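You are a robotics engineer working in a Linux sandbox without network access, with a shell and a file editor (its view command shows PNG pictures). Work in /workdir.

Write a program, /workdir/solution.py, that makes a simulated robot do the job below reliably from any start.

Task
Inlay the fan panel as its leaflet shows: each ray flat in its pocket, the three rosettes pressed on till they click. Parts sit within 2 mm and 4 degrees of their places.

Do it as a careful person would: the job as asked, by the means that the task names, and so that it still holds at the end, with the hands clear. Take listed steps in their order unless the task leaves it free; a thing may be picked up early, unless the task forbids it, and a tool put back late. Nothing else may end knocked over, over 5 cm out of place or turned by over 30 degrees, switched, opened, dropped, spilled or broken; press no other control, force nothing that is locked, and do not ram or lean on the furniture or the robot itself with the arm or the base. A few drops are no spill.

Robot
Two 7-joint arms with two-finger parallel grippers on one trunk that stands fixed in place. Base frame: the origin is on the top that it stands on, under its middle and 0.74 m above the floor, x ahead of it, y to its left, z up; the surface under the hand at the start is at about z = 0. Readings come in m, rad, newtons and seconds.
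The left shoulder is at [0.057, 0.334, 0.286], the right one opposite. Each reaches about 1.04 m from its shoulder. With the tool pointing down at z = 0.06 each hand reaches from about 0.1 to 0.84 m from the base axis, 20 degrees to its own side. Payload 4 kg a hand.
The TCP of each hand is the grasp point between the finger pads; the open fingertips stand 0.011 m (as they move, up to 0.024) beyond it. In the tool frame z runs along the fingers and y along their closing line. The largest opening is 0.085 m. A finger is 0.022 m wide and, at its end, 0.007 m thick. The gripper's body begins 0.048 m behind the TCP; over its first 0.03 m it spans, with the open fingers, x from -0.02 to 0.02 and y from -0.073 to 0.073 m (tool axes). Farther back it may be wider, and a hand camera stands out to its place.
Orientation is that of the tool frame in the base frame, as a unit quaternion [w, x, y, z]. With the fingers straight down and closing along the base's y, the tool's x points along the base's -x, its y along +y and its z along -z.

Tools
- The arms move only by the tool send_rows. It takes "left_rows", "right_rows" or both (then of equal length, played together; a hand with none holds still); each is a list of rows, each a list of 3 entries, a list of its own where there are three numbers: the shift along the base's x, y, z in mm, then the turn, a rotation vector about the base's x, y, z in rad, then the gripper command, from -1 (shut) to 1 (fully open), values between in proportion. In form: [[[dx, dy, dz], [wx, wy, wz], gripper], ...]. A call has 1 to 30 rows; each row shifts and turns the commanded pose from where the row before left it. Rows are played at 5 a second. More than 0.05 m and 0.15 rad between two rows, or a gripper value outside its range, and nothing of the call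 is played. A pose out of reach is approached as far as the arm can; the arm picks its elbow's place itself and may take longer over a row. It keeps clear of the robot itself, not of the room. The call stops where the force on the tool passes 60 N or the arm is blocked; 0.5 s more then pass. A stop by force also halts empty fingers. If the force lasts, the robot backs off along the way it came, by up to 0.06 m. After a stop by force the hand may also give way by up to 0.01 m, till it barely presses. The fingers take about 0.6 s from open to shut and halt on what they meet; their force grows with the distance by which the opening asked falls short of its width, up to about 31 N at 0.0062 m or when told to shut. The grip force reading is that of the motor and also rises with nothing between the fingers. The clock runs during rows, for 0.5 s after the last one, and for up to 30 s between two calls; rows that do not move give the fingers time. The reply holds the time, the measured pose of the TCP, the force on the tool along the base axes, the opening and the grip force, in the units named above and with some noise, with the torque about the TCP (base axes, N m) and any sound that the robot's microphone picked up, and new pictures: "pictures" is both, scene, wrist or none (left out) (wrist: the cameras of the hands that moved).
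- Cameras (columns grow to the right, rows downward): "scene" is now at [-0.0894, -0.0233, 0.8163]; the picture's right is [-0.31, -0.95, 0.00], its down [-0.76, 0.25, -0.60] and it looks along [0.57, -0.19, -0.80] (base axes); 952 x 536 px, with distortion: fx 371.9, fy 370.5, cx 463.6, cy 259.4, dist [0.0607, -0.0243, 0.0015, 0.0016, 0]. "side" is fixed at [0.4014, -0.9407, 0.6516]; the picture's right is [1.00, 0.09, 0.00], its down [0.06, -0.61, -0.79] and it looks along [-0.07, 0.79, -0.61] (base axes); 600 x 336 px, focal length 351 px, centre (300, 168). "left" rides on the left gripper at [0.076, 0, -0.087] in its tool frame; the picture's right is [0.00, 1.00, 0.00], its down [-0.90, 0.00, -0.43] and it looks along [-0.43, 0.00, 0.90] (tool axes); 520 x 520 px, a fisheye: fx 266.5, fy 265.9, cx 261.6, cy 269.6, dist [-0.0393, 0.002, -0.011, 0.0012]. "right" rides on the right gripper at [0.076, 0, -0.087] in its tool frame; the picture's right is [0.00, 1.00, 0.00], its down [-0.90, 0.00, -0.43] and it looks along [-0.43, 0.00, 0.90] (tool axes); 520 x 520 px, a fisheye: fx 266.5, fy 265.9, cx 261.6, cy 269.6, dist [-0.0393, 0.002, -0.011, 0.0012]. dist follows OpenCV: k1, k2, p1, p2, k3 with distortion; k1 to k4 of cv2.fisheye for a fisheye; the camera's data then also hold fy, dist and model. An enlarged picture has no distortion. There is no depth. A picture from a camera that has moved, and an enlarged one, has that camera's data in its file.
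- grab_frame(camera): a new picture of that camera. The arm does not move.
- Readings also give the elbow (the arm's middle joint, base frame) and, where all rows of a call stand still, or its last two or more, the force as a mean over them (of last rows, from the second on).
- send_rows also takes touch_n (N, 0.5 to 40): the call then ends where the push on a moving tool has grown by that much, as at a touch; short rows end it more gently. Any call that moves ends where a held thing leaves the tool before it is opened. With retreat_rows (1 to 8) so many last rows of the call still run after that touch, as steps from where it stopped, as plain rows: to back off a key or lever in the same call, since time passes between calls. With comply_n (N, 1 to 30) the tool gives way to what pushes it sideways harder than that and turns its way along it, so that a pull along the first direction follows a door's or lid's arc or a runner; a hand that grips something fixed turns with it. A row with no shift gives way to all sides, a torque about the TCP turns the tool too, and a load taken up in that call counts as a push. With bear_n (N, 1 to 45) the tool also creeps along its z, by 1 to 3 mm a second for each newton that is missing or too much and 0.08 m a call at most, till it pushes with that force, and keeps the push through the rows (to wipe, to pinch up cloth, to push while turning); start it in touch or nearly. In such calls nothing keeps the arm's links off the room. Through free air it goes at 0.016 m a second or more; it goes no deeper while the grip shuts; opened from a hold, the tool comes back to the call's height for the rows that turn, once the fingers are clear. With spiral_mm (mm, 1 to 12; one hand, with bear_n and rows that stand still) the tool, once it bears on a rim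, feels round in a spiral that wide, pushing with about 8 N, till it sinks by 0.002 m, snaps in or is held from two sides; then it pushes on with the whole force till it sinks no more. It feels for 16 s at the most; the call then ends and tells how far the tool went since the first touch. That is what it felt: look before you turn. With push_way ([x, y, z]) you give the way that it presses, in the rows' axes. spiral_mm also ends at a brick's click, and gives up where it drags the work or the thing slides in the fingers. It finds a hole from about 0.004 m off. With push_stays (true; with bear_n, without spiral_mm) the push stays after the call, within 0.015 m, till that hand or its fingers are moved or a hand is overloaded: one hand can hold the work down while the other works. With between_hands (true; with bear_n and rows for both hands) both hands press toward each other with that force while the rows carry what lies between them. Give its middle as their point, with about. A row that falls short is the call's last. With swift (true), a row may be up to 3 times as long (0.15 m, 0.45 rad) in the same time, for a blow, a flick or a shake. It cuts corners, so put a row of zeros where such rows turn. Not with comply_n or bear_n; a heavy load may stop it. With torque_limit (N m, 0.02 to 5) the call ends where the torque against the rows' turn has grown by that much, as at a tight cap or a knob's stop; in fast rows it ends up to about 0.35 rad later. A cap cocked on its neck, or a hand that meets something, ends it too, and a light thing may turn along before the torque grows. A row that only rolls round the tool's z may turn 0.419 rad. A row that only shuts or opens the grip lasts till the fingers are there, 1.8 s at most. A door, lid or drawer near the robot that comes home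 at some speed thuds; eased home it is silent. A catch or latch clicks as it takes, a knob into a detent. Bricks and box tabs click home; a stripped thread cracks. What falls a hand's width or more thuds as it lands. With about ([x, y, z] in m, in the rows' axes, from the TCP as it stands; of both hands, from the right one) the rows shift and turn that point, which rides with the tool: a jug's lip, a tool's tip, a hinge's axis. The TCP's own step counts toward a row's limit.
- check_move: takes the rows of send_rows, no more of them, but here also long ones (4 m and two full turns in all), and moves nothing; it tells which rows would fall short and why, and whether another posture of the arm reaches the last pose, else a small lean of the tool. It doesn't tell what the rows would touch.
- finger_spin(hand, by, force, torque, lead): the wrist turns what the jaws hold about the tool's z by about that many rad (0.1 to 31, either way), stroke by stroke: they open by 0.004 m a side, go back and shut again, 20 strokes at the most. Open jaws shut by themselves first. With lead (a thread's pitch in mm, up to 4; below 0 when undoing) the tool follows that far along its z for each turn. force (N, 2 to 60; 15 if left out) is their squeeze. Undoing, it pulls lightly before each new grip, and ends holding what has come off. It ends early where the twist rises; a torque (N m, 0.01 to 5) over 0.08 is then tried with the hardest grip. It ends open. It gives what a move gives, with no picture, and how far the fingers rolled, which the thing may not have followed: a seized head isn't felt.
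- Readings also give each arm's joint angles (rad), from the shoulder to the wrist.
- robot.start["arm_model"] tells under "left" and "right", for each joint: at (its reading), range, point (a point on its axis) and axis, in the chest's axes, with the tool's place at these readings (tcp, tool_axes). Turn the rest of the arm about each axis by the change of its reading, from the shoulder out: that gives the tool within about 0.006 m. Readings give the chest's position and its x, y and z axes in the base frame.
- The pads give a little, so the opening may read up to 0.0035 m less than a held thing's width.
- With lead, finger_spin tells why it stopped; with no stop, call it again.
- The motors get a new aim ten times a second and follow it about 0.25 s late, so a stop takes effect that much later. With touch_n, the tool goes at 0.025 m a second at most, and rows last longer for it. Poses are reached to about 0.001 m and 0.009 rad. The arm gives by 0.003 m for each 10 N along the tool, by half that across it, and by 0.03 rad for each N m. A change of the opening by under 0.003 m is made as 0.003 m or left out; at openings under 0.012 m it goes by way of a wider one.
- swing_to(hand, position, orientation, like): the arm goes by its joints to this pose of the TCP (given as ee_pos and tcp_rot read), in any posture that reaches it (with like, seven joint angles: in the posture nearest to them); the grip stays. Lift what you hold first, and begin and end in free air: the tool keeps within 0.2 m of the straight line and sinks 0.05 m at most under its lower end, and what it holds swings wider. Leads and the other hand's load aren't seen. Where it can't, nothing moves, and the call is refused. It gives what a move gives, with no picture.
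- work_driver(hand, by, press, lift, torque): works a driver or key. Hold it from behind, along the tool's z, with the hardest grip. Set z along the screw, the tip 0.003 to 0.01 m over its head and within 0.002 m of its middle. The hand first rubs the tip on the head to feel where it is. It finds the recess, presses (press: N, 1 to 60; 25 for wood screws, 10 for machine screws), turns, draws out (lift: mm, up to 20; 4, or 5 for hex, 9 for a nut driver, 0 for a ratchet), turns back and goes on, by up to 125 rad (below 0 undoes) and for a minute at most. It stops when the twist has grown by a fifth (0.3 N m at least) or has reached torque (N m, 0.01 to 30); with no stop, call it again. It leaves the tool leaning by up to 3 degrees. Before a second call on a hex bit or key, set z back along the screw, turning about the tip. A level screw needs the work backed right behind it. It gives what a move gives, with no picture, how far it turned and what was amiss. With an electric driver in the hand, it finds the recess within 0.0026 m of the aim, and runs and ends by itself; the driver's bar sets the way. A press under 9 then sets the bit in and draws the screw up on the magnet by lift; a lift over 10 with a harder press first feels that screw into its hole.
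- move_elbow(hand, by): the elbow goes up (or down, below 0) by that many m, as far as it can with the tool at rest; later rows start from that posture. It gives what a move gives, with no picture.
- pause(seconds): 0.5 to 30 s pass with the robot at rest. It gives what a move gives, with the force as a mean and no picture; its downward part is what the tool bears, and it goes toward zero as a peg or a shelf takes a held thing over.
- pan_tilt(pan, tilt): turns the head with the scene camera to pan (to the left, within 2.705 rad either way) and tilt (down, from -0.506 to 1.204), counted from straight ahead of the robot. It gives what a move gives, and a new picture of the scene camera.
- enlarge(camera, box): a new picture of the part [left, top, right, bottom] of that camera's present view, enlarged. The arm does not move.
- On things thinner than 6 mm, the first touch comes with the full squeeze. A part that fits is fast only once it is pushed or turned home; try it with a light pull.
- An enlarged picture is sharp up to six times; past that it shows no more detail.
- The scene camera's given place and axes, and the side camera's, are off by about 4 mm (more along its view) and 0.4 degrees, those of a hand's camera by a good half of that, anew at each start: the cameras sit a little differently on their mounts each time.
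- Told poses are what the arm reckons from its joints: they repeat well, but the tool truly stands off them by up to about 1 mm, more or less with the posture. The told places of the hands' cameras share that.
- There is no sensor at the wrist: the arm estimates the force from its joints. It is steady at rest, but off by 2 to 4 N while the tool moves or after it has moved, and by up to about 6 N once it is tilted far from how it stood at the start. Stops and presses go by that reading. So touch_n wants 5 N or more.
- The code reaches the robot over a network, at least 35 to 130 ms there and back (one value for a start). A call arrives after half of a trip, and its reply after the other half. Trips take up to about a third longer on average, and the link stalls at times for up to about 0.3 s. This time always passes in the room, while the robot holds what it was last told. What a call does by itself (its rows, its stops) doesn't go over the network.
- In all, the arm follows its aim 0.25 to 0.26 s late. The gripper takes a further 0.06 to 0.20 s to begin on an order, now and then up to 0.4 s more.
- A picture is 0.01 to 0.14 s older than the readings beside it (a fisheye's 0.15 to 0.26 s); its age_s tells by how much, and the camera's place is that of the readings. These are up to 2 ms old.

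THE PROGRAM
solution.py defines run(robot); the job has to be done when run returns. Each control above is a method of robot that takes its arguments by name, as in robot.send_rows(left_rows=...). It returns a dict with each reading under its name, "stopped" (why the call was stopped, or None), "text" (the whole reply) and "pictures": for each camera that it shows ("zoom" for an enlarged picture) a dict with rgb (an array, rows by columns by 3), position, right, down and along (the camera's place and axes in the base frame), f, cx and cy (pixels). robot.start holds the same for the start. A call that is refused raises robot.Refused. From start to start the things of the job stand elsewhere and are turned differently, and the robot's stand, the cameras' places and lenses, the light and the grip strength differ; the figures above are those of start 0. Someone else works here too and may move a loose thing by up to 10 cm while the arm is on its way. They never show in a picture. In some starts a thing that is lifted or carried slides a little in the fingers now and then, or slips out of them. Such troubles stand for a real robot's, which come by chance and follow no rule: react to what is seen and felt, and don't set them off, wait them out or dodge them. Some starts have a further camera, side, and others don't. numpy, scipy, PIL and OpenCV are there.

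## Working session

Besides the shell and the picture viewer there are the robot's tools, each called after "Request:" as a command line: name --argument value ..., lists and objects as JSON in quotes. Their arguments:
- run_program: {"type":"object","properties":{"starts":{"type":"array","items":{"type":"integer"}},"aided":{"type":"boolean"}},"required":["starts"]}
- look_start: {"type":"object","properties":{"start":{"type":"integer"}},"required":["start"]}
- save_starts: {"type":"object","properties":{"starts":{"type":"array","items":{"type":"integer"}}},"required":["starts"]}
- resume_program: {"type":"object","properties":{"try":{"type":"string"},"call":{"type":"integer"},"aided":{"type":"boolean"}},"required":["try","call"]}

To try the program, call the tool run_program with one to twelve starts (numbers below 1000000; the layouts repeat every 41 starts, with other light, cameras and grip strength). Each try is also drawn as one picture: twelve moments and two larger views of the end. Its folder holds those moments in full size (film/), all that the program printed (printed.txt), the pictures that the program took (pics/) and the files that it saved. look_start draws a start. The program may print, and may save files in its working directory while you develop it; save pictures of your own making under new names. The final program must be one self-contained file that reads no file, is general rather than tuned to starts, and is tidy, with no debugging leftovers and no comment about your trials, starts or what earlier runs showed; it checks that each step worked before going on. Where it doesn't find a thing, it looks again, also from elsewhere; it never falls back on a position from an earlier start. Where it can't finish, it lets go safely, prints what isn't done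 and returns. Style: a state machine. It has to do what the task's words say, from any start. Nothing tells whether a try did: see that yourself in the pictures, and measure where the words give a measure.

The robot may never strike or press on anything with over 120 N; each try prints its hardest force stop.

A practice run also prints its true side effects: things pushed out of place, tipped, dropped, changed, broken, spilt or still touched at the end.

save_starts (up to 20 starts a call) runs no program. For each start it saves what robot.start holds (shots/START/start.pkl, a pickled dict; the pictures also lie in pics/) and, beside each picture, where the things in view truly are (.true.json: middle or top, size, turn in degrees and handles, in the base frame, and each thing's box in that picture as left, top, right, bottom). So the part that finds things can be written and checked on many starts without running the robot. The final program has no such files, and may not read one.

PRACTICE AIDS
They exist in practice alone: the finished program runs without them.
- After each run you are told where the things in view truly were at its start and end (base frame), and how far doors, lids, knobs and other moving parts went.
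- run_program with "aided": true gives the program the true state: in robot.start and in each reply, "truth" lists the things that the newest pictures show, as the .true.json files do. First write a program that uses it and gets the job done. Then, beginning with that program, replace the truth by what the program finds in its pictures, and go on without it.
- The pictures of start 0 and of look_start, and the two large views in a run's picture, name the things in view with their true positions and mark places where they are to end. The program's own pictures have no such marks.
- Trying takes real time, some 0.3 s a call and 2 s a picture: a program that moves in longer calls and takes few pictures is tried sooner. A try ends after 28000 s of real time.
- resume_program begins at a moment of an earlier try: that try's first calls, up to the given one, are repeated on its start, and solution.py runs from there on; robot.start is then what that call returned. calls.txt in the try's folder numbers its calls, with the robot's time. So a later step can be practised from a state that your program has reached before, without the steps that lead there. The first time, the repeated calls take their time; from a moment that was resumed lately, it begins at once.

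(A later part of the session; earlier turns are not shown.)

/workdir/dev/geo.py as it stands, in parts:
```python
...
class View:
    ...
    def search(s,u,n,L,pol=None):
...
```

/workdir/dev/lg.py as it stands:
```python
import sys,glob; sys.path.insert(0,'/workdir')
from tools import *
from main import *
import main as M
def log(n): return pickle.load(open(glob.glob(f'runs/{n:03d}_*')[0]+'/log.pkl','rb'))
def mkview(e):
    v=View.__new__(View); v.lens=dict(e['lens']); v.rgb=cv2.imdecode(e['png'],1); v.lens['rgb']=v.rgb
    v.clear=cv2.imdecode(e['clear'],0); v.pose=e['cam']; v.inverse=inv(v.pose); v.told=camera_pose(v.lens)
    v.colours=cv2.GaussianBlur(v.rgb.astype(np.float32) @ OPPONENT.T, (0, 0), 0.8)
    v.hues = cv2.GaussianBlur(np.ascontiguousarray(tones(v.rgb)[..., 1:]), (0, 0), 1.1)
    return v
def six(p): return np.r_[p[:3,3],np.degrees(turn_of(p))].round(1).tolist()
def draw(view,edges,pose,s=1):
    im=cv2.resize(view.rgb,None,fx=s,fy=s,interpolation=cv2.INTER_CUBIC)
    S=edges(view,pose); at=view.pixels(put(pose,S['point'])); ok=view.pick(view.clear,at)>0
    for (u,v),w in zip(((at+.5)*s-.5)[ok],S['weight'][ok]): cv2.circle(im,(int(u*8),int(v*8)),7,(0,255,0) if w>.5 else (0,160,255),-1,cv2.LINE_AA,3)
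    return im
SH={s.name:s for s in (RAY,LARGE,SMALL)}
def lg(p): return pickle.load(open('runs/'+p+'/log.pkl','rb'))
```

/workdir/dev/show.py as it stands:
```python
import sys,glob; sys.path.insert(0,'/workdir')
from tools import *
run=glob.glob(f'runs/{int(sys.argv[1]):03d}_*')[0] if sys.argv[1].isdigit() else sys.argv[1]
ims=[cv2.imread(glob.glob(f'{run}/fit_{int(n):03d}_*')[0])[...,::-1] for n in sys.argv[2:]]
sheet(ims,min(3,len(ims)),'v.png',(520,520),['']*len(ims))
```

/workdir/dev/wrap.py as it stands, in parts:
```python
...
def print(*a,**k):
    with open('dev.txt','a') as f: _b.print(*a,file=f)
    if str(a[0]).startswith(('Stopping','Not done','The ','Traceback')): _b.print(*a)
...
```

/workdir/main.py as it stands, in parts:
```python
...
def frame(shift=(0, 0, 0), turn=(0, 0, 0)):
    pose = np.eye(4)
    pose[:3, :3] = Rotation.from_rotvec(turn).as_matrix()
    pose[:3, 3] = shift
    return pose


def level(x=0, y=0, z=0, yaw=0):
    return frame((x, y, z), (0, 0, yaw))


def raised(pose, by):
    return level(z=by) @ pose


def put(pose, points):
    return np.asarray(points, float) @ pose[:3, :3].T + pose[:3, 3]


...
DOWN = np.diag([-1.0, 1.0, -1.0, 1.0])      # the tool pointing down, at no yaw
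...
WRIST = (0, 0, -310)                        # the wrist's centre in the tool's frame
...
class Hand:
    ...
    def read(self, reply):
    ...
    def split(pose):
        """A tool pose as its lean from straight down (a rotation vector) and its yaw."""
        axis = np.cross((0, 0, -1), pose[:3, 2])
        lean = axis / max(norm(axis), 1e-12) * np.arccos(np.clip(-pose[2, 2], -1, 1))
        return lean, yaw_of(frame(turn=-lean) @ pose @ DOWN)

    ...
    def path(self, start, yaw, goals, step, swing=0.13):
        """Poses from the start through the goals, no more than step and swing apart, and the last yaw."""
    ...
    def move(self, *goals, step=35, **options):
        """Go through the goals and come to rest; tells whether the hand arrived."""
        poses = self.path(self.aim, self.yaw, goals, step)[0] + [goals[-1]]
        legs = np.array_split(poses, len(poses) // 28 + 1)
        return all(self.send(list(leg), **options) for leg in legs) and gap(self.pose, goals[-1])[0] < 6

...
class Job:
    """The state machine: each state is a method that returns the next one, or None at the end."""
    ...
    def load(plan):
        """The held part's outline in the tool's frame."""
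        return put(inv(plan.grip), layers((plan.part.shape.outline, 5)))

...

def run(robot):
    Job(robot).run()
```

```bash
cd /workdir; cat > dev/d.sh <<'E'
#!/bin/sh
# usage: d.sh RUN  -> filtered dev log
grep -v "^left_\|^right_\|^t:\|^chest\|^head" runs/$1/dev.txt | sed 's/stopped in row \([0-9]*\) ([a-z]* hand): /r\1 /; s/the force on the tool changed by as much as was asked.*now [a-z ]*/touch /' | cut -c1-${2:-190}
E
chmod +x dev/d.sh; dev/d.sh 017_start1 | grep -n "approach\|False\|spiral\|retry\|look_around\|lost\|survey" | grep -v "move False \[[^]]*\] \[[^]]*\] ('to', array(\[[^]]*5[0-9]\." | cut -c1-220 | head -70
```

```text
12:[28] survey leaflet [ 474.37 -152.43    0.  ]
18:[52] approach left walnut ray in pocket 1 cost 2 from [306. 141.   8.] lean 1
47:[82] approach right walnut ray in pocket 5 cost 4 from [ 475. -520.    5.] lean 15
76:[108] approach left walnut ray in pocket 9 cost 4 from [426. 141.   9.] lean 1
105:[136] approach left cherry ray in pocket 3 cost 3 from [185. 140.   7.] lean 3
134:[164] approach left cherry ray in pocket 7 cost 38 from [ 264. -433.    8.] lean 26
163:[196] approach left lime ray in pocket 8 cost 1 from [246. 140.   6.] lean 2
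192:[219] approach left lime ray in pocket 6 cost 1 from [365. 139.   6.] lean 3
220:[240] approach left lime ray in pocket 6 cost 0 from [ 320. -112.   20.] lean 0
226:[243] look_around 
229:[246] approach left lime ray in pocket 6 cost 0 from [ 319. -111.   23.] lean 8
235:[250] look_around 
238:[254] approach left lime ray in pocket 6 cost 0 from [ 320. -111.   22.] lean 7
244:[258] look_around 
247:[261] approach left lime ray in pocket 6 cost 0 from [ 319. -112.   22.] lean 8
276:[286] approach right lime ray in pocket 4 cost 4 from [ 392. -484.    7.] lean 2
305:[309] survey leaflet [ 474.37 -152.43    0.  ]
311:[334] survey leaflet [ 474.37 -152.43    0.  ]
323:[368] approach left lime ray in pocket 2 cost 31 from [ 194. -434.    5.] lean 11
325:      ['left hand out of reach, approached as far as the arm can: row 10 (row 10: the arm would meet the other arm; short by 0.02 m and 0.0 rad)', "left joints allow a turn about the tool's 
326:      move False [ 30.3 118.7  47.8] [ 1.5 -0.7 -2.4] ('to', array([ 140., -412.,  103.]), [1.134, 0.841, -0.494, 1.192, 0.382, 1.037, -0.01])
328:[381] approach left lime ray in pocket 2 cost 31 from [ 194. -434.    5.] lean 11
330:      ['left hand out of reach, approached as far as the arm can: row 10 (row 10: the arm would meet the other arm; short by 0.022 m and 0.0 rad)', "left joints allow a turn about the tool's
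331:      move False [ 31.1 119.2  49.6] [ 1.3 -0.3 -0.1] ('to', array([ 140., -412.,  103.]), [1.131, 0.84, -0.497, 1.194, 0.384, 1.037, -0.051])
333:[393] approach left lime ray in pocket 2 cost 31 from [ 194. -434.    5.] lean 11
335:      ['left hand out of reach, approached as far as the arm can: row 10 (row 10: the arm would meet the other arm; short by 0.02 m and 0.0 rad)', "left joints allow a turn about the tool's 
336:      move False [ 31.4 119.   48. ] [ 1.5 -0.1 -0.2] ('to', array([ 140., -412.,  103.]), [1.127, 0.845, -0.503, 1.192, 0.387, 1.038, -0.052])
338:[405] approach left lime ray in pocket 2 cost 31 from [ 194. -434.    5.] lean 11
340:      ['left hand out of reach, approached as far as the arm can: row 10 (row 10: the arm would meet the other arm; short by 0.02 m and 0.0 rad)', "left joints allow a turn about the tool's 
341:      move False [ 31.1 118.8  49.1] [1.4 0.1 0.1] ('to', array([ 140., -412.,  103.]), [1.115, 0.85, -0.532, 1.187, 0.41, 1.047, -0.07])
343:[417] approach left lime ray in pocket 2 cost 31 from [ 194. -434.    5.] lean 11
345:      ['left hand out of reach, approached as far as the arm can: row 10 (row 10: the arm would meet the other arm; short by 0.02 m and 0.0 rad)', "left joints allow a turn about the tool's 
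346:      move False [ 31.2 118.7  47.6] [ 1.3 -0.4  0. ] ('to', array([ 140., -412.,  103.]), [1.112, 0.85, -0.541, 1.197, 0.428, 1.038, -0.084])
348:[431] approach left lime ray in pocket 2 cost 31 from [ 194. -434.    5.] lean 11
350:      ['left hand out of reach, approached as far as the arm can: row 10 (row 10: the arm would meet the other arm; short by 0.022 m and 0.0 rad)', "left joints allow a turn about the tool's
351:      move False [ 31.1 119.8  48.7] [ 1.6 -0.2 -0.2] ('to', array([ 140., -412.,  103.]), [1.105, 0.855, -0.559, 1.189, 0.438, 1.054, -0.086])
353:[443] approach left lime ray in pocket 2 cost 31 from [ 194. -434.    5.] lean 11
355:      ['left hand out of reach, approached as far as the arm can: row 10 (row 10: the arm would meet the other arm; short by 0.02 m and 0.0 rad)', "left joints allow a turn about the tool's 
356:      move False [ 30.7 118.9  47.7] [ 1.3 -0.3  0.3] ('to', array([ 140., -412.,  103.]), [1.098, 0.859, -0.572, 1.194, 0.454, 1.047, -0.101])
```

```bash
cd /workdir && dev/d.sh 017_start1 | sed -n 192,250p | cut -c1-170; echo; dev/d.sh 017_start3 260 | tail -75 | grep -v "^\[.*choose" | cut -c1-260 | head -64
```

```text
[219] approach left lime ray in pocket 6 cost 1 from [365. 139.   6.] lean 3
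        truth-est [-0.  -0.   1.1] yaw 90.0 tilt 0
    #65 ray sup 0.99 moved [0.7, 0.5, 2.2, -2.7, -1.2, -0.0] at [365.  140.1   8.4] yaw 90.2 tilt 0.6 w 38.1
      tone lime [ 0.22 -0.12 -0.21]
        truth-est [-0.1 -0.1  1.3] yaw 90.0 tilt 0
    #66 ray sup 0.99 moved [-0.0, -0.1, -0.2, -0.1, 0.3, -0.1] at [365.1 140.1   8.2] yaw 90.1 tilt 0.3 w 38.1
      tone lime [ 0.42 -0.13 -0.23]
[223] grasp 
    send l {'touch_n': 8} -> None [365.2 158.3  45.6] F [ 0.4 -0.3 -0.3] {}
        truth-est [-0.4  0.1  0.3] yaw 90.0 tilt 0
    #67 ray sup 0.94 moved [-0.8, -0.0, 0.4, 0.0, 1.2, -0.3] at [365.4 139.8   9.2] yaw 89.9 tilt 0.6 w 19.7
[228] carry 
        truth-est [-0.8 -0.9 -1.4] yaw 26.0 tilt 1
    #68 ray sup 0.90 moved [0.6, 0.6, 0.9, -0.0, 0.8, -0.2] at [ 319.6 -111.2   62.9] yaw 25.8 tilt 1.0 w 19.7
[231] align 
    #69 panel sup 0.91 [229.7, -155.2, 0.1, 0.1, -0.0, -84.1]
        truth-est [-0.1 -0.5 -0. ] yaw 26.0 tilt 2
    #70 ray sup 0.94 moved [0.2, 0.1, -0.9, -0.0, -1.0, 0.2] at [ 319.3 -111.5   30.5] yaw 26.0 tilt 1.1 w 19.7
    #71 panel sup 0.85 [229.7, -155.0, 0.0, 0.0, 0.0, -84.1]
[233] lay_in 
      move True [-0.1 -0.1  0.2] [0.  0.3 0.1] 
    send l {'touch_n': 10} -> None [ 335.5 -104.3   57. ] F [0.6 0.8 3.8] {}
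      move True [0.3 0.2 0.6] [ 0.3 -0.3  0.1] 
      move True [-0.1  0.2  0.3] [-0.   0.1  0. ] 
[239] check 
    #72 panel sup 0.90 [230.8, -155.3, -0.0, 0.0, 0.0, -84.0]
    #73 ray miss 1.73
[240] choose 
[240] approach left lime ray in pocket 6 cost 0 from [ 320. -112.   20.] lean 0
        truth-est [ 4.4 -1.6 -3.2] yaw 26.0 tilt 0
    #74 ray sup 0.74 moved [-4.3, 3.7, 3.7, 0.1, -1.7, 0.3] at [ 314.9 -110.2   23.7] yaw 26.3 tilt 1.7 w 38.3
      tone lime [ 0.18 -0.13 -0.21]
        truth-est [-0.8 -1.4  1.6] yaw 26.0 tilt 0
    #75 ray sup 0.47 moved [4.1, -2.5, -5.0, 0.2, 1.7, -0.6] at [ 319.8 -110.5   18.9] yaw 25.8 tilt 0.4 w 38.3
[243] look_around 
    #76 parts [('lr', 319, -111, 0.99), ('lr', 270, -63, 0.97)]
[246] choose 
[246] approach left lime ray in pocket 6 cost 0 from [ 319. -111.   23.] lean 8
        truth-est [-1.5 -3.2 -8.4] yaw 26.0 tilt 0
    #77 ray sup 0.61 moved [0.0, 3.7, 6.4, 6.8, 0.1, -3.0] at [ 318.3 -107.4   29.2] yaw 22.9 tilt 13.0 w 38.3
      tone lime [ 0.42 -0.12 -0.22]
        truth-est [-0.8 -1.2  1.6] yaw 26.0 tilt 0
    #78 ray sup 0.48 moved [1.3, -5.5, -9.3, -10.5, -7.0, 3.5] at [ 319.8 -110.8   18.9] yaw 25.7 tilt 0.4 w 38.3
[250] look_around 
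    #79 parts [('lr', 320, -111, 0.99), ('lr', 270, -62, 0.96)]
[254] choose 
[254] approach left lime ray in pocket 6 cost 0 from [ 320. -111.   22.] lean 7
        truth-est [ 3.4 -2.1 -5.1] yaw 26.0 tilt 0
    #80 ray sup 0.81 moved [-3.0, 2.9, 3.1, 3.7, -7.7, 0.5] at [ 315.8 -109.8   25.6] yaw 26.3 tilt 1.4 w 38.1
      tone lime [ 0.36 -0.13 -0.23]
        truth-est [-0.8 -1.   0.8] yaw 26.0 tilt 0
    #81 ray sup 0.55 moved [2.8, -2.9, -6.0, -0.6, 1.8, -0.6] at [ 319.8 -111.1   19.7] yaw 25.7 tilt 0.6 w 38.1
[258] look_around 
    #82 parts [('lr', 319, -112, 0.99), ('lr', 270, -64, 0.97)]
[261] choose 
[261] approach left lime ray in pocket 6 cost 0 from [ 319. -112.   22.] lean 8
        truth-est [-1.7 -2.1 -7.5] yaw 26.0 tilt 0
    #83 ray sup 0.56 moved [0.9, 4.4, 6.0, 12.4, -0.6, -3.1] at [ 318.3 -107.4   28.5] yaw 22.6 tilt 17.4 w 37.5
      tone lime [ 0.41 -0.13 -0.22]

    #116 small rosette sup 0.24 moved [-0.1, -0.4, 0.8, -5.6, 5.8, 0.2] at [277.7 418.   10. ] yaw 35.2 tilt 7.7 w 37.7
[424] look_around 
    #117 parts [('ws', 278, 418, 0.99), ('ws', 205, 410, 0.98)]
[427] approach left right small rosette cost 0 from [278. 418.   5.] lean 5
        truth-est [-0.3 -0.2 -0.3] yaw 35.0 tilt 0
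    #118 small rosette sup 0.96 moved [-0.3, 0.9, 3.4, -4.2, -1.5, -1.3] at [277.3 418.3   8.8] yaw 35.3 tilt 0.3 w 37.7
      tone walnut [-0.47  0.04 -0.28]
        truth-est [-0.4 -0.1 -0.7] yaw 35.0 tilt 0
    #119 small rosette sup 0.90 moved [-0.0, -0.3, 0.4, -0.2, 0.2, 0.0] at [277.4 418.1   9.2] yaw 35.3 tilt 0.1 w 37.7
      tone walnut [-0.88  0.04 -0.29]
[432] grasp 
    send l {'touch_n': 8} -> None [277.9 418.   42.4] F [-0.7  1.1  0.9] {}
        truth-est [-1.1  0.3 -0. ] yaw 35.0 tilt 0
    #120 small rosette sup 0.91 moved [0.1, -0.4, 0.5, 0.2, -0.2, -0.0] at [278.1 417.7   9.5] yaw 35.3 tilt 0.4 w 18.9
[436] carry 
        truth-est [-0.   0.1 -0.1] yaw 46.0 tilt 1
    #121 small rosette sup 0.91 moved [-0.1, 0.5, -0.0, 0.2, -0.1, -0.0] at [ 171.  -158.1   61.6] yaw 45.9 tilt 0.3 w 18.9
[442] align 
    #122 panel sup 0.93 [196.6, -0.3, -0.0, 0.0, -0.0, -89.1]
        truth-est [-0.3  0.4 -0.6] yaw 46.0 tilt 1
    #123 small rosette sup 0.88 moved [0.1, -0.0, 0.1, -0.2, -0.1, -0.1] at [ 172.3 -159.4   41.1] yaw 45.8 tilt 0.3 w 18.9
    #124 panel sup 0.92 [196.7, -0.4, 0.0, 0.0, -0.0, -89.2]
[443] press_on 
      move True [-0.3  0.4 -0.2] [ 0.4  0.  -0.1] 
    send l {'touch_n': 10} -> None [ 171.7 -158.9   61.2] F [-0.1  2.8  5.4] {}
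      move True [-0.2 -0.3  2. ] [ 0.3  0.1 -0.1] 
    send l {'bear_n': 30, 'push_way': [0, 0, -1]} -> None [ 171.5 -159.5   56.3] F [-2.4 10.3 30.6] {'heard': 'snap'}
      move False [  0.5   1.  -14.8] [ 0. -0. -0.] ('to', array([ 171., -159.,  101.]), [1.45, 0.695, 0.173, 1.628, -0.154, 0.827, 0.607])
[452] check 
      move False [ 0.3  1.2 -9.6] [-0.   0.   0.1] ('to', array([ 183., -115.,   86.]), [1.4, 0.642, 0.157, 1.784, -0.147, 0.721, 0.656])
    #125 panel sup 0.93 [196.6, -0.6, -0.0, 0.0, 0.0, -89.1]
        truth-est [0.4 0.7 1. ] yaw 52.0 tilt 0
    #126 small rosette sup 0.90 moved [0.1, 0.5, -0.5, 0.2, -0.2, 6.7] at [ 171.6 -158.6   26.5] yaw 52.5 tilt 0.3 w 25.9
The right small rosette has clicked, but looks out of true.
      move False [-1.   0.8 -6.7] [-0.2  0.   0.3] ('to', array([380., 520., 300.]), [0.25, 0.237, 0.991, 1.735, -0.208, 1.285, 2.604])
[463] approach right left small rosette cost 17 from [205. 410.   5.] lean 11
    send r {} -> None [175.  303.5 146.7] F [ 0.3 -2.4 -0.5] {}
      ['right hand out of reach, approached as far as the arm can: row 11 (row 11: the arm would meet the other arm; short by 0.035 m and 0.0 rad)', "right joints allow a turn about the tool's z of: [0.0, -0.175]"]
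      move False [  23.5 -100.7   47.3] [-1.3 -0.5 -0.1] ('to', array([151., 404.,  99.]), [1.29, 0.827, -0.148, 1.143, 0.061, 1.025, 0.175])
[475] approach right left small rosette cost 17 from [205. 410.   5.] lean 11
    send r {} -> None [175.8 305.5 147.4] F [-0.7 -1.4 -0.6] {}
      ['right hand out of reach, approached as far as the arm can: row 11 (row 11: the arm would meet the other arm; short by 0.035 m and 0.0 rad)', "right joints allow a turn about the tool's z of: [0.0, -0.175]"]
      move False [ 24.3 -98.7  48. ] [-1.2 -0.1  0.2] ('to', array([151., 404.,  99.]), [1.285, 0.831, -0.152, 1.134, 0.054, 1.03, 0.185])
[489] approach right left small rosette cost 17 from [205. 410.   5.] lean 11
    send r {} -> None [175.7 305.  147.8] F [ 0.5 -2.8  0.6] {}
      ['right hand out of reach, approached as far as the arm can: row 11 (row 11: the arm would meet the other arm; short by 0.035 m and 0.0 rad)', "right joints allow a turn about the tool's z of: [0.0, -0.175]"]
      move False [ 24.2 -99.2  48.4] [-1.3 -0.5  0.1] ('to', array([151., 404.,  99.]), [1.292, 0.827, -0.141, 1.14, 0.054, 1.026, 0.185])
[503] approach right left small rosette cost 17 from [205. 410.   5.] lean 11
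    send r {} -> None [175.5 303.8 147.2] F [-0.3 -0.4 -1.1] {}
      ['right hand out of reach, approached as far as the arm can: row 11 (row 11: the arm would meet the other arm; short by 0.035 m and 0.0 rad)', "right joints allow a turn about the tool's z of: [0.0, -0.175]"]
      move False [  24.  -100.4   47.8] [-1.2 -0.1  0. ] ('to', array([151., 404.,  99.]), [1.276, 0.827, -0.169, 1.143, 0.072, 1.025, 0.173])
[515] approach right left small rosette cost 17 from [205. 410.   5.] lean 11
    send r {} -> None [175.7 303.7 147.7] F [-1.2 -0.3  0.9] {}
      ['right hand out of reach, approached as far as the arm can: row 11 (row 11: the arm would meet the other arm; short by 0.035 m and 0.0 rad)', "right joints allow a turn about the tool's z of: [0.0, -0.175]"]
      move False [  24.2 -100.5   48.3] [-1.  -0.2  0. ] ('to', array([151., 404.,  99.]), [1.285, 0.824, -0.15, 1.148, 0.058, 1.021, 0.182])
[529] approach right left small rosette cost 17 from [205. 410.   5.] lean 11
    send r {} -> None [175.6 304.6 147.9] F [ 0.3 -0.7  0.1] {}
      ['right hand out of reach, approached as far as the arm can: row 11 (row 11: the arm would meet the other arm; short by 0.035 m and 0.0 rad)', "right joints allow a turn about the tool's z of: [0.0, -0.175]"]
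      move False [ 24.1 -99.6  48.5] [-1.1 -0.6 -0.1] ('to', array([151., 404.,  99.]), [1.276, 0.827, -0.176, 1.143, 0.087, 1.025, 0.159])
[542] approach right left small rosette cost 17 from [205. 410.   5.] lean 11
    send r {} -> None [175.5 306.  148. ] F [-0.8 -1.8  0.4] {}
      ['right hand out of reach, approached as far as the arm can: row 11 (row 11: the arm would meet the other arm; short by 0.033 m and 0.0 rad)', "right joints allow a turn about the tool's z of: [0.0, -0.175]"]
      move False [ 24.  -98.2  48.6] [-1.3  0.   0.2] ('to', array([151., 404.,  99.]), [1.269, 0.834, -0.185, 1.131, 0.084, 1.033, 0.168])
Stopping: the left small rosette won't go home
```

```bash
cd /workdir && python3 dev/show.py runs/017_start1 73 74 75; for r in 017_start1 017_start3 017_start4 017_start5; do echo $r; dev/d.sh $r | grep "ray miss" | awk '{printf "%s:%s ",$1,$4}'; echo; dev/d.sh $r | grep -c spiral;  dev/d.sh $r | grep "^\[" | awk '{print $2}' | sort | uniq -c | tr '\n' ' '; echo; done
```

```text
017_start1
#19:0.61 #28:0.48 #37:0.76 #46:1.03 #55:0.48 #64:1.38 #73:1.73 #91:0.64 #100:1.23 
0
      9 align      19 approach       1 calibrate_cameras       9 carry       9 check      22 choose       1 find_panel       9 grasp       9 lay_in       3 look_around       3 survey 
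017_start3
#19:1.06 #28:0.69 #51:0.27 #60:1.17 #69:0.88 #78:0.44 #87:0.68 #96:0.82 #105:1.26 
1
     11 align      19 approach       1 calibrate_cameras      11 carry      11 check      22 choose       1 find_panel      11 grasp       9 lay_in       1 look_around       2 press_on       3 survey 
017_start4
#19:0.46 #28:0.92 #37:0.97 #46:0.89 #72:0.60 #81:2.36 #90:0.92 #99:0.94 #108:1.06 #117:0.58 
0
     12 align      21 approach       1 calibrate_cameras      12 carry      12 check      24 choose       1 find_panel      12 grasp      10 lay_in       3 look_around       2 press_on       3 survey 
017_start5
#23:0.82 #32:0.74 #41:0.58 #54:0.96 #63:0.99 #72:0.56 #81:0.62 #90:0.41 #99:1.99 #111:1.17 
1
     14 align      17 approach       1 calibrate_cameras      15 carry      13 check      22 choose       1 find_panel      14 grasp      10 lay_in       4 look_around       1 lost       3 press_on       1 retry       5 survey 
```

View /workdir/v.png

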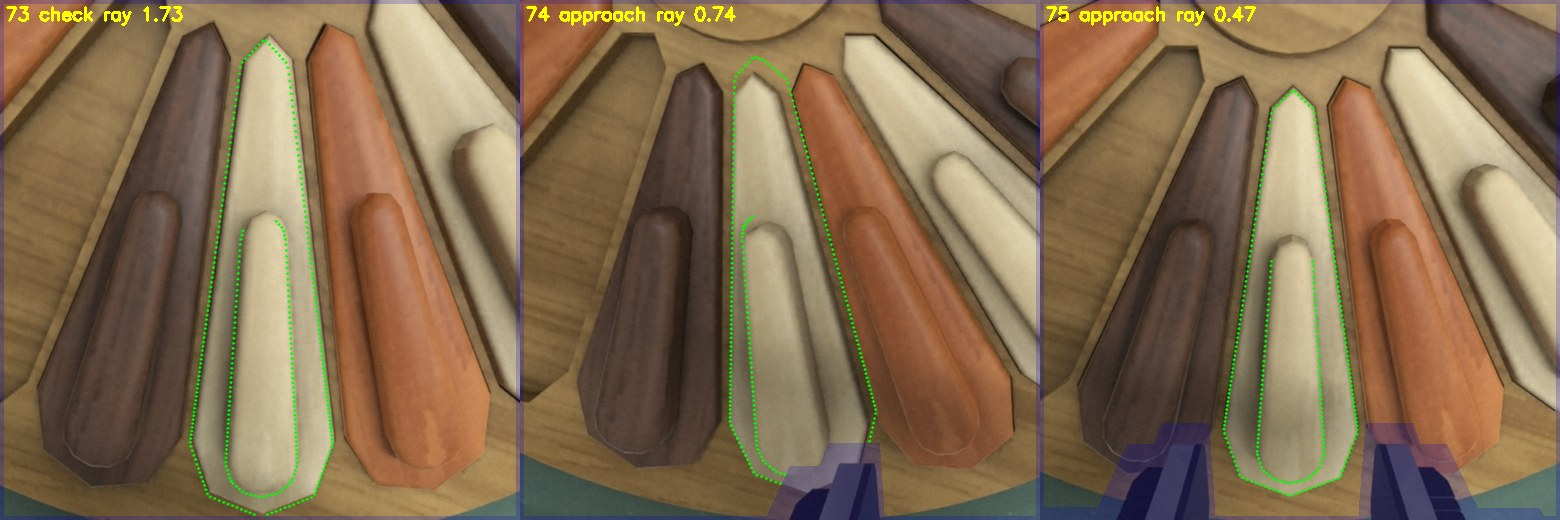

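```bash
cd /workdir && cat > dev/anom.py <<'E'
import sys,subprocess,re
run=sys.argv[1]; before=int(sys.argv[2]) if len(sys.argv)>2 else 6; after=int(sys.argv[3]) if len(sys.argv)>3 else 2
L=[l for l in subprocess.run(['dev/d.sh',run,'200'],capture_output=True,text=True).stdout.split('\n') if not re.match(r'\s+(tone|move True)|\[\d+\] choose',l)]
keep=set(); first=True
for i,l in enumerate(L):
    hit=re.search(r'\] (look_around|lost|retry|refind_panel|survey|relay|true_up|set_aside)|spiral|out of reach|^The .* but|^Stopping|Traceback',l)
    if hit and 'survey' in l and first: first=False; continue
    if hit: keep|=set(range(max(i-before,0),min(i+after+1,len(L))))
p=-1
for i in sorted(keep):
    if i!=p+1: print('...')
    print(re.sub(r'\s+',' ',L[i])); p=i
E
python3 dev/anom.py 017_start3 6 1 | head -32; echo ======; python3 dev/anom.py 017_start4 4 1 | head -28;  echo ======; python3 dev/anom.py 017_start5 5 1 | cut -c1-180
```

```text
...
 #26 panel sup 0.93 [198.5, 3.1, -0.1, -0.0, 0.0, -88.3]
[101] lay_in 
 send l {'touch_n': 10} -> None [215.1 119.5 55.7] F [-1.6 1.2 8.3] {}
[108] check 
 #27 panel sup 0.97 [199.0, 2.9, -0.1, 0.0, 0.0, -88.2]
 #28 ray miss 0.69
[113] survey leaflet [486.44 23.74 0. ]
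 #29 parts [('lr', 193, -282, 0.99), ('cr', 265, -282, 0.99), ('cl', 205, -439, 0.99)]
 #30 parts [('lr', 495, -311, 0.99), ('cr', 265, -283, 0.84), ('cl', 204, -440, 0.99)]
 #31 parts [('lr', 383, 311, 0.81), ('lr', 246, 289, 0.98), ('cr', 187, 289, 0.88), ('wr', 306, 289, 0.99), ('ws', 278, 418, 0.97), ('ws', 206, 409, 0.99)]
 #32 parts [('lr', 382, 310, 0.99), ('lr', 248, 288, 0.78), ('wr', 307, 289, 0.9), ('ws', 207, 409, 0.91), ('ws', 278, 417, 0.95)]
[132] survey leaflet [486.44 23.74 0. ]
 #33 parts [('lr', 195, -288, 0.88), ('cr', 265, -285, 0.97), ('cr', 265, -283, 0.95), ('wr', 218, -94, 0.89), ('wr', 212, 101, 0.84)]
...
 truth-est [0.8 0.1 0.2] yaw -18.0 tilt 0
 #102 ray sup 0.99 moved [0.2, -0.2, -0.3, -0.0, 0.1, -0.0] at [291.2 -27.1 30.3] yaw -18.0 tilt 0.1 w 19.2
 #103 panel sup 0.98 [196.8, 3.6, -0.1, 0.0, 0.0, -88.1]
[360] lay_in 
 send r {'touch_n': 10} -> r4 touch [309.7 -31.2 62.5] F [-2.2 0.4 2.3] {}
 move False [0.4 0.9 7. ] [ 0.3 -0. 0. ] ('to', array([309., -32., 55.]), [1.417, 0.688, 0.813, 2.047, -0.775, 0.749, -0.415])
 send r {'bear_n': 10, 'push_way': [0, 0, -1], 'spiral_mm': 3} -> None [305.5 -37.7 55.1] F [3.5 2.2 7. ] {}
 ["right joints allow a turn about the tool's z of: [2.967, -5.411]", 'the right tool went since the first touch: [-0.0039, -0.0054, -0.0001]']
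...
 #114 large rosette sup 0.98 moved [0.5, 0.1, -0.8, -0.2, -0.0, -0.2] at [196.6 0.6 31.2] yaw 0.9 tilt 0.2 w 37.4
[420] approach left right small rosette cost 5 from [278. 417. 4.] lean 5
 truth-est [-0.5 -0.3 -0.7] yaw 35.0 tilt 0
 #115 small rosette sup 0.96 moved [0.1, 1.1, 5.0, -0.7, -0.7, 0.0] at [277.5 418.4 9.2] yaw 35.3 tilt 0.4 w 37.7
 truth-est [-1. -1.5 -1.4] yaw 35.0 tilt 0
 #116 small rosette sup 0.24 moved [-0.1, -0.4, 0.8, -5.6, 5.8, 0.2] at [277.7 418. 10. ] yaw 35.2 tilt 7.7 w 37.7
[424] look_around 
 #117 parts [('ws', 278, 418, 0.99), ('ws', 205, 410, 0.98)]
======
...
 send l {'touch_n': 10} -> None [342. -15.4 57. ] F [ 0.6 1.7 -0.5] {}
[160] check 
 #45 panel sup 0.94 [248.3, 56.5, 0.0, 0.0, 0.0, -87.7]
 #46 ray miss 0.89
[161] survey leaflet [467.535 44.135 0. ]
 #47 parts [('lr', 366, 340, 0.79), ('lr', 245, 340, 0.98), ('cr', 186, 339, 0.86), ('ws', 295, 461, 0.98), ('ws', 181, 447, 0.98)]
...
[182] approach right cherry ray in pocket 7 cost 4 from [311. 1. 27.] lean 3
 #51 ray sup 0.63 moved [0.3, 5.5, -14.2, -5.3, -1.6, 2.1] at [314.8 5.6 13. ] yaw -38.1 tilt 2.8 w 37.7
 truth-est [ 5. -4.1 4. ] yaw -38.0 tilt 0
 #52 ray sup 0.47 moved [9.1, -0.3, 3.4, 1.4, 1.2, 0.4] at [ 3.218e+02 -1.000e-01 1.650e+01] yaw -37.7 tilt 1.4 w 37.7
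[189] look_around 
 #53 parts [('lr', 193, -232, 0.74), ('cr', 326, -4, 0.9)]
[192] survey leaflet [467.535 44.135 0. ]
 #54 parts [('cr', 325, -4, 0.99)]
...
 truth-est [ 1.5 0.2 -0.2] yaw -88.0 tilt 0
 #126 large rosette sup 0.98 moved [-0.1, 0.0, -0.3, 0.1, -0.1, 0.2] at [246.5 56.8 31.7] yaw 32.5 tilt 0.1 w 37.7
[424] approach right right small rosette cost 0 from [381. 61. 28.] lean 5
 #127 small rosette sup 0.22 moved [11.6, -6.3, 23.4, 6.7, 16.8, -2.9] at [391.5 53. 51.4] yaw 1.4 tilt 17.4 w 37.7
[427] look_around 
 #128 parts [('ws', 278, -78, 0.76)]
...
 #137 small rosette sup 0.94 moved [0.3, 0.5, -0.2, 0.2, -0.4, -0.2] at [ 226.7 -101.4 26.8] yaw 46.9 tilt 0.5 w 25.8
 move False [-0.6 0.3 -7.1] [-0.3 0. 0. ] ('to', array([380., 520., 300.]), [0.195, 0.223, 0.916, 1.733, -0.188, 1.279, 2.566])
[472] approach right left small rosette cost 0 from [278. -78. 28.] lean 4
 #138 small rosette sup 0.29 moved [5.4, -3.9, 17.1, 3.1, -7.1, -1.7] at [284.7 -81.8 45.2] yaw 12.1 tilt 10.9 w 37.7
======
...
[77] align 
 #15 panel sup 0.99 [311.1, 57.3, 0.1, -0.0, 0.2, 170.6]
 truth-est [-0.5 0.4 -3.2] yaw -100.0 tilt 2
 #16 ray sup 0.84 moved [-0.6, -0.1, 4.1, 0.0, 4.7, 0.1] at [295.6 -40.5 35.7] yaw -99.3 tilt 4.8 w 19.2
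 #17 panel sup 0.95 [311.0, 57.1, 0.2, -0.0, 0.2, 170.6]
[79] retry 
[82] carry 
...
 truth-est [-1.5 0.1 0.4] yaw -89.0 tilt 0
 #44 ray sup 0.99 moved [-0.1, 0.7, -0.1, 0.0, 0.1, 1.3] at [ 317.4 -283. 9.1] yaw -88.9 tilt 0.6 w 19.5
[161] carry 
 send r {} -> r5 the held thing left the tool; the commanded pose is now the measured one [ 331.4 -228.8 98. ] F [-0.7 -2.5 0.7] {}
 move False [ -38.6 -182.9 -0.8] [ 0.3 0.4 -21. ] ('to', array([370., -46., 99.]), [0.963, 0.41, 0.798, 2.32, -0.536, 0.604, 1.958])
[163] lost 
[163] look_around 
 #45 parts [('lr', 244, -284, 0.86), ('cr', 322, -294, 0.99), ('cl', 349, -421, 0.96)]
...
 #96 ray sup 0.99 moved [0.2, -0.1, -0.0, -0.0, -0.1, -0.1] at [328.9 -40.8 30.8] yaw -78.6 tilt 0.4 w 20.8
 #97 panel sup 1.00 [309.4, 56.8, 0.0, 0.0, 0.0, 171.5]
[326] lay_in 
 send l {'touch_n': 10} -> r5 touch [335.9 -66.6 64.6] F [0.5 1.2 2.1] {}
 move False [ 0.1 -0.2 7.4] [-0.1 -0.2 -0.2] ('to', array([336., -66., 57.]), [0.869, 0.606, 0.086, 2.114, -1.395, 0.297, 1.939])
 send l {'bear_n': 10, 'push_way': [0, 0, -1], 'spiral_mm': 3} -> r6 it sank and bears again, or is held from two sides; the commanded pose is now th [334.6 -66.3 57.3] F [ 0.2 -0.
 ["left joints allow a turn about the tool's z of: [3.84, -5.061]", 'the left tool went since the first touch: [-0.0013, 0.0001, -0.007]', 'r6 it sank and bears again, or is held f
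...
[346] approach left lime ray in pocket 6 cost 2 from [329. -41. 20.] lean 0
 truth-est [ 1.1 -0.1 -1.3] yaw -80.0 tilt 0
 #100 ray sup 0.75 moved [-0.7, 0.1, 1.9, 7.2, 0.9, -0.9] at [329.3 -40.5 21.9] yaw -79.4 tilt 7.2 w 38.5
 truth-est [ 1.1 0.1 -1.7] yaw -80.0 tilt 0
 #101 ray sup 0.50 moved [0.2, -0.1, 0.4, -0.7, -0.2, -0.2] at [329.2 -40.7 22.3] yaw -79.6 tilt 6.6 w 38.5
[353] look_around 
 #102 parts [('lr', 328, -40, 0.97), ('lr', 383, -8, 0.79), ('lr', 263, -30, 0.79), ('lr', 218, 20, 0.92)]
...
[376] lay_in 
 send l {'touch_n': 10} -> None [332.5 -59.9 58. ] F [-0.1 -0.7 -0.3] {}
[383] check 
 #110 panel sup 0.99 [310.0, 56.6, 0.1, 0.0, 0.0, 170.7]
 #111 ray miss 1.17
[389] survey leaflet [535.345 -57.855 0. ]
 #112 parts [('cl', 349, -419, 0.99)]
 #113 parts [('cl', 348, -420, 1.0)]
 #114 parts [('ws', 392, 413, 0.92), ('ws', 318, 392, 0.98)]
 #115 parts [('ws', 391, 412, 0.98), ('ws', 317, 390, 0.97)]
[413] survey leaflet [535.345 -57.855 0. ]
 #116 parts []
...
 #121 parts []
 #122 parts [('ws', 316, 390, 0.91), ('ws', 390, 413, 0.91)]
 #123 parts [('ws', 317, 390, 0.95), ('ws', 391, 411, 0.98)]
 #124 parts [('ws', 393, 412, 0.99), ('ws', 318, 390, 0.99)]
 #125 parts [('ws', 317, 391, 0.9), ('ws', 390, 412, 0.97)]
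[454] survey leaflet [535.345 -57.855 0. ]
 #126 parts []
...
 #131 parts []
 #132 parts [('ws', 316, 390, 0.89)]
 #133 parts [('ws', 317, 390, 0.94), ('ws', 391, 411, 1.0)]
 #134 parts [('ws', 392, 412, 0.99), ('ws', 318, 390, 0.98)]
 #135 parts [('ws', 392, 413, 0.95), ('ws', 317, 391, 0.9)]
[494] survey leaflet [535.345 -57.855 0. ]
 #136 parts []
...
 move False [ 0.1 -0.1 2.1] [ 0.1 -0. -0.1] ('to', array([160., 110., 62.]), [1.119, 0.375, -0.044, 2.513, 0.122, 0.225, -0.321])
 send l {'bear_n': 30, 'push_way': [0, 0, -1]} -> None [159.6 110.7 62.2] F [-1.8 3.6 28.5] {'heard': 'snap'}
 move False [ 0.3 0.2 -8.7] [ 0. 0. -0.] ('to', array([160., 111., 107.]), [1.075, 0.246, -0.091, 2.471, 0.089, 0.393, -0.286])
[599] check 
 send l {} -> None [146.7 129.9 95.2] F [ 0.1 -0.4 0.7] {}
 ['left hand out of reach, approached as far as the arm can: row 2 (row 2: joint 4 at its end (1 is at the shoulder); short by 0.019 m and 0.0 rad)', "left joints allow a turn abou
 move False [ 11.4 -15.6 -3.2] [ 0.3 -0. 0. ] ('to', array([135., 146., 98.]), [0.819, 0.251, -0.421, 2.529, 0.325, 0.372, -0.571])
...
[600] approach left left small rosette cost 0 from [392. 411. 5.] lean 2
 truth-est [ 1.6 -0.6 -0.4] yaw -173.0 tilt 0
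 #164 small rosette sup 0.96 moved [-1.8, 0.7, 4.4, 2.0, 0.2, 0.3] at [390.4 411.7 8.9] yaw 7.7 tilt 0.3 w 37.2
 truth-est [ 1.5 -0.1 -0.5] yaw -173.0 tilt 0
 #165 small rosette sup 0.27 moved [0.0, -0.2, 0.1, 1.4, -0.1, 0.4] at [390.5 411.5 9. ] yaw 8.1 tilt 1.6 w 37.2
[608] look_around 
 #166 parts [('ws', 391, 412, 0.99)]
[611] approach left left small rosette cost 0 from [391. 412. 5.] lean 3
 truth-est [ 1.1 -1. -0.1] yaw -173.0 tilt 0
 #167 small rosette sup 0.95 moved [0.0, 0.7, 3.6, -2.2, -0.6, -0.5] at [390.9 412.1 8.6] yaw 7.7 tilt 0.3 w 37.5
 truth-est [ 1.4 0.1 -1.6] yaw -173.0 tilt 0
 #168 small rosette sup 0.49 moved [-0.2, -1.1, 1.5, -0.3, -0.7, -0.2] at [390.8 410.9 10.1] yaw 7.6 tilt 0.8 w 37.5
[616] look_around 
 #169 parts [('ws', 391, 412, 0.98)]
```

```bash
cd /workdir && dev/d.sh 017_start4 | grep "approach" | cut -c1-110 | head -14; python3 - <<'E'
import sys; sys.path.insert(0,'dev')
from lg import *
ims=[]
for s in (1,4,5,7,12,20):
    st=pickle.load(open(f'shots/{s}/start.pkl','rb'))
    ims.append(cv2.resize(st['pictures']['scene']['rgb'],(640,360)))
    print(s,st['chest position'],list(st['pictures']))
cv2.imwrite('v.png',np.vstack([np.hstack(ims[:2]),np.hstack(ims[2:4]),np.hstack(ims[4:])])[...,::-1])
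E
```

```text
[57] approach left walnut ray in pocket 1 cost 2 from [427. 341.   9.] lean 1
[84] approach right walnut ray in pocket 9 cost 2 from [ 334. -233.    8.] lean 2
[108] approach right walnut ray in pocket 5 cost 9 from [306. 340.   9.] lean 2
[135] approach left cherry ray in pocket 3 cost 10 from [ 264. -233.    9.] lean 3
[182] approach right cherry ray in pocket 7 cost 4 from [311.   1.  27.] lean 3
[236] approach right cherry ray in pocket 7 cost 45 from [186. 339.   8.] lean 26
[270] approach left lime ray in pocket 8 cost 1 from [364. 341.   8.] lean 5
[291] approach left lime ray in pocket 8 cost 0 from [294. 145.  20.] lean 0
[315] approach right lime ray in pocket 2 cost 1 from [ 446. -281.    8.] lean 1
[340] approach left lime ray in pocket 6 cost 8 from [ 194. -234.    9.] lean 3
[369] approach right lime ray in pocket 4 cost 26 from [247. 340.   6.] lean 16
[397] approach right large rosette cost 0 from [ 317. -403.    7.] lean 0
[424] approach right right small rosette cost 0 from [381.  61.  28.] lean 5
[436] approach left right small rosette cost 0 from [295. 459.   4.] lean 1
1 [-0.0, -0.0001, 0.2859] ['scene', 'right', 'left', 'side']
4 [-0.0001, 0.0001, 0.2859] ['scene', 'right', 'left', 'side']
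5 [0.0, 0.0001, 0.2858] ['scene', 'right', 'left', 'side']
7 [0.0, 0.0001, 0.2859] ['scene', 'right', 'left', 'side']
12 [-0.0, -0.0001, 0.2857] ['scene', 'right', 'left', 'side']
20 [0.0001, 0.0, 0.2859] ['scene', 'right', 'left', 'side']
```

View /workdir/v.png

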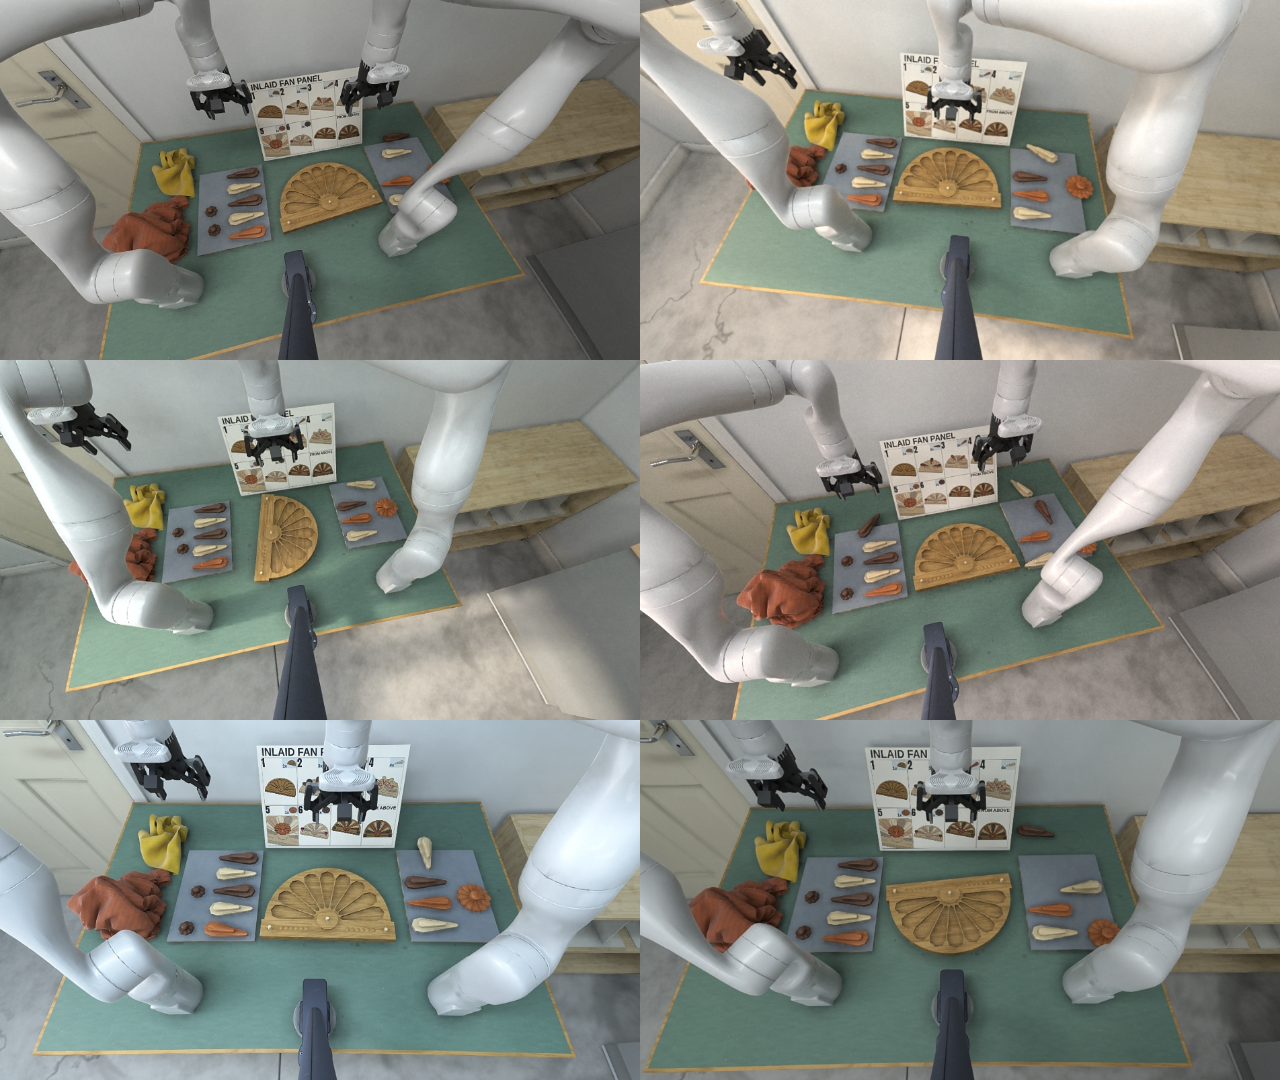

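```bash
cd /workdir && python3 - <<'E'
src=open('/workdir/main.py').read()+'''

def run(robot):
    job=Job(robot); r,l=job.hands
    r.move(level(380,-100,200,-1.0)@DOWN); r.move(level(330,100,130,-1.57)@DOWN)
    for name,park in (('old',level(380,520,300,1.2)@DOWN),('out',level(250,800,200,2.2)@DOWN),('far',level(120,900,220,2.6)@DOWN)):
        print(name,l.move(park),l.reply['left_elbow'],l.reply['left_joint angles'])
        for lean in (0,15,26):
          for z in (45,105):
            out=[]
            for x in (150,185,220,250):
                best=None
                for y in range(200,520,20):
                    p=level(x,y,z,-1.57)@DOWN; p=frame(p[:3,3],(np.radians(lean),0,0))@level(yaw=-1.57)@DOWN
                    rows=r.rows(r.path(r.aim,r.yaw,[level(x=330-x)@raised(p,105-z),raised(p,105-z),p],400,0.8)[0])
                    t=robot.check_move(right_rows=rows)['text']
                    if 'fall short' in t:
                        best=(y,'arm' if 'other arm' in t else 'reach',put(p,WRIST).round().astype(int).tolist()); break
                out.append(best)
            print(' lean',lean,'z',z,*out)
    print(t[:600])
'''
open('/workdir/solution.py','w').write(src)
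E
```

```text
(no output)
```

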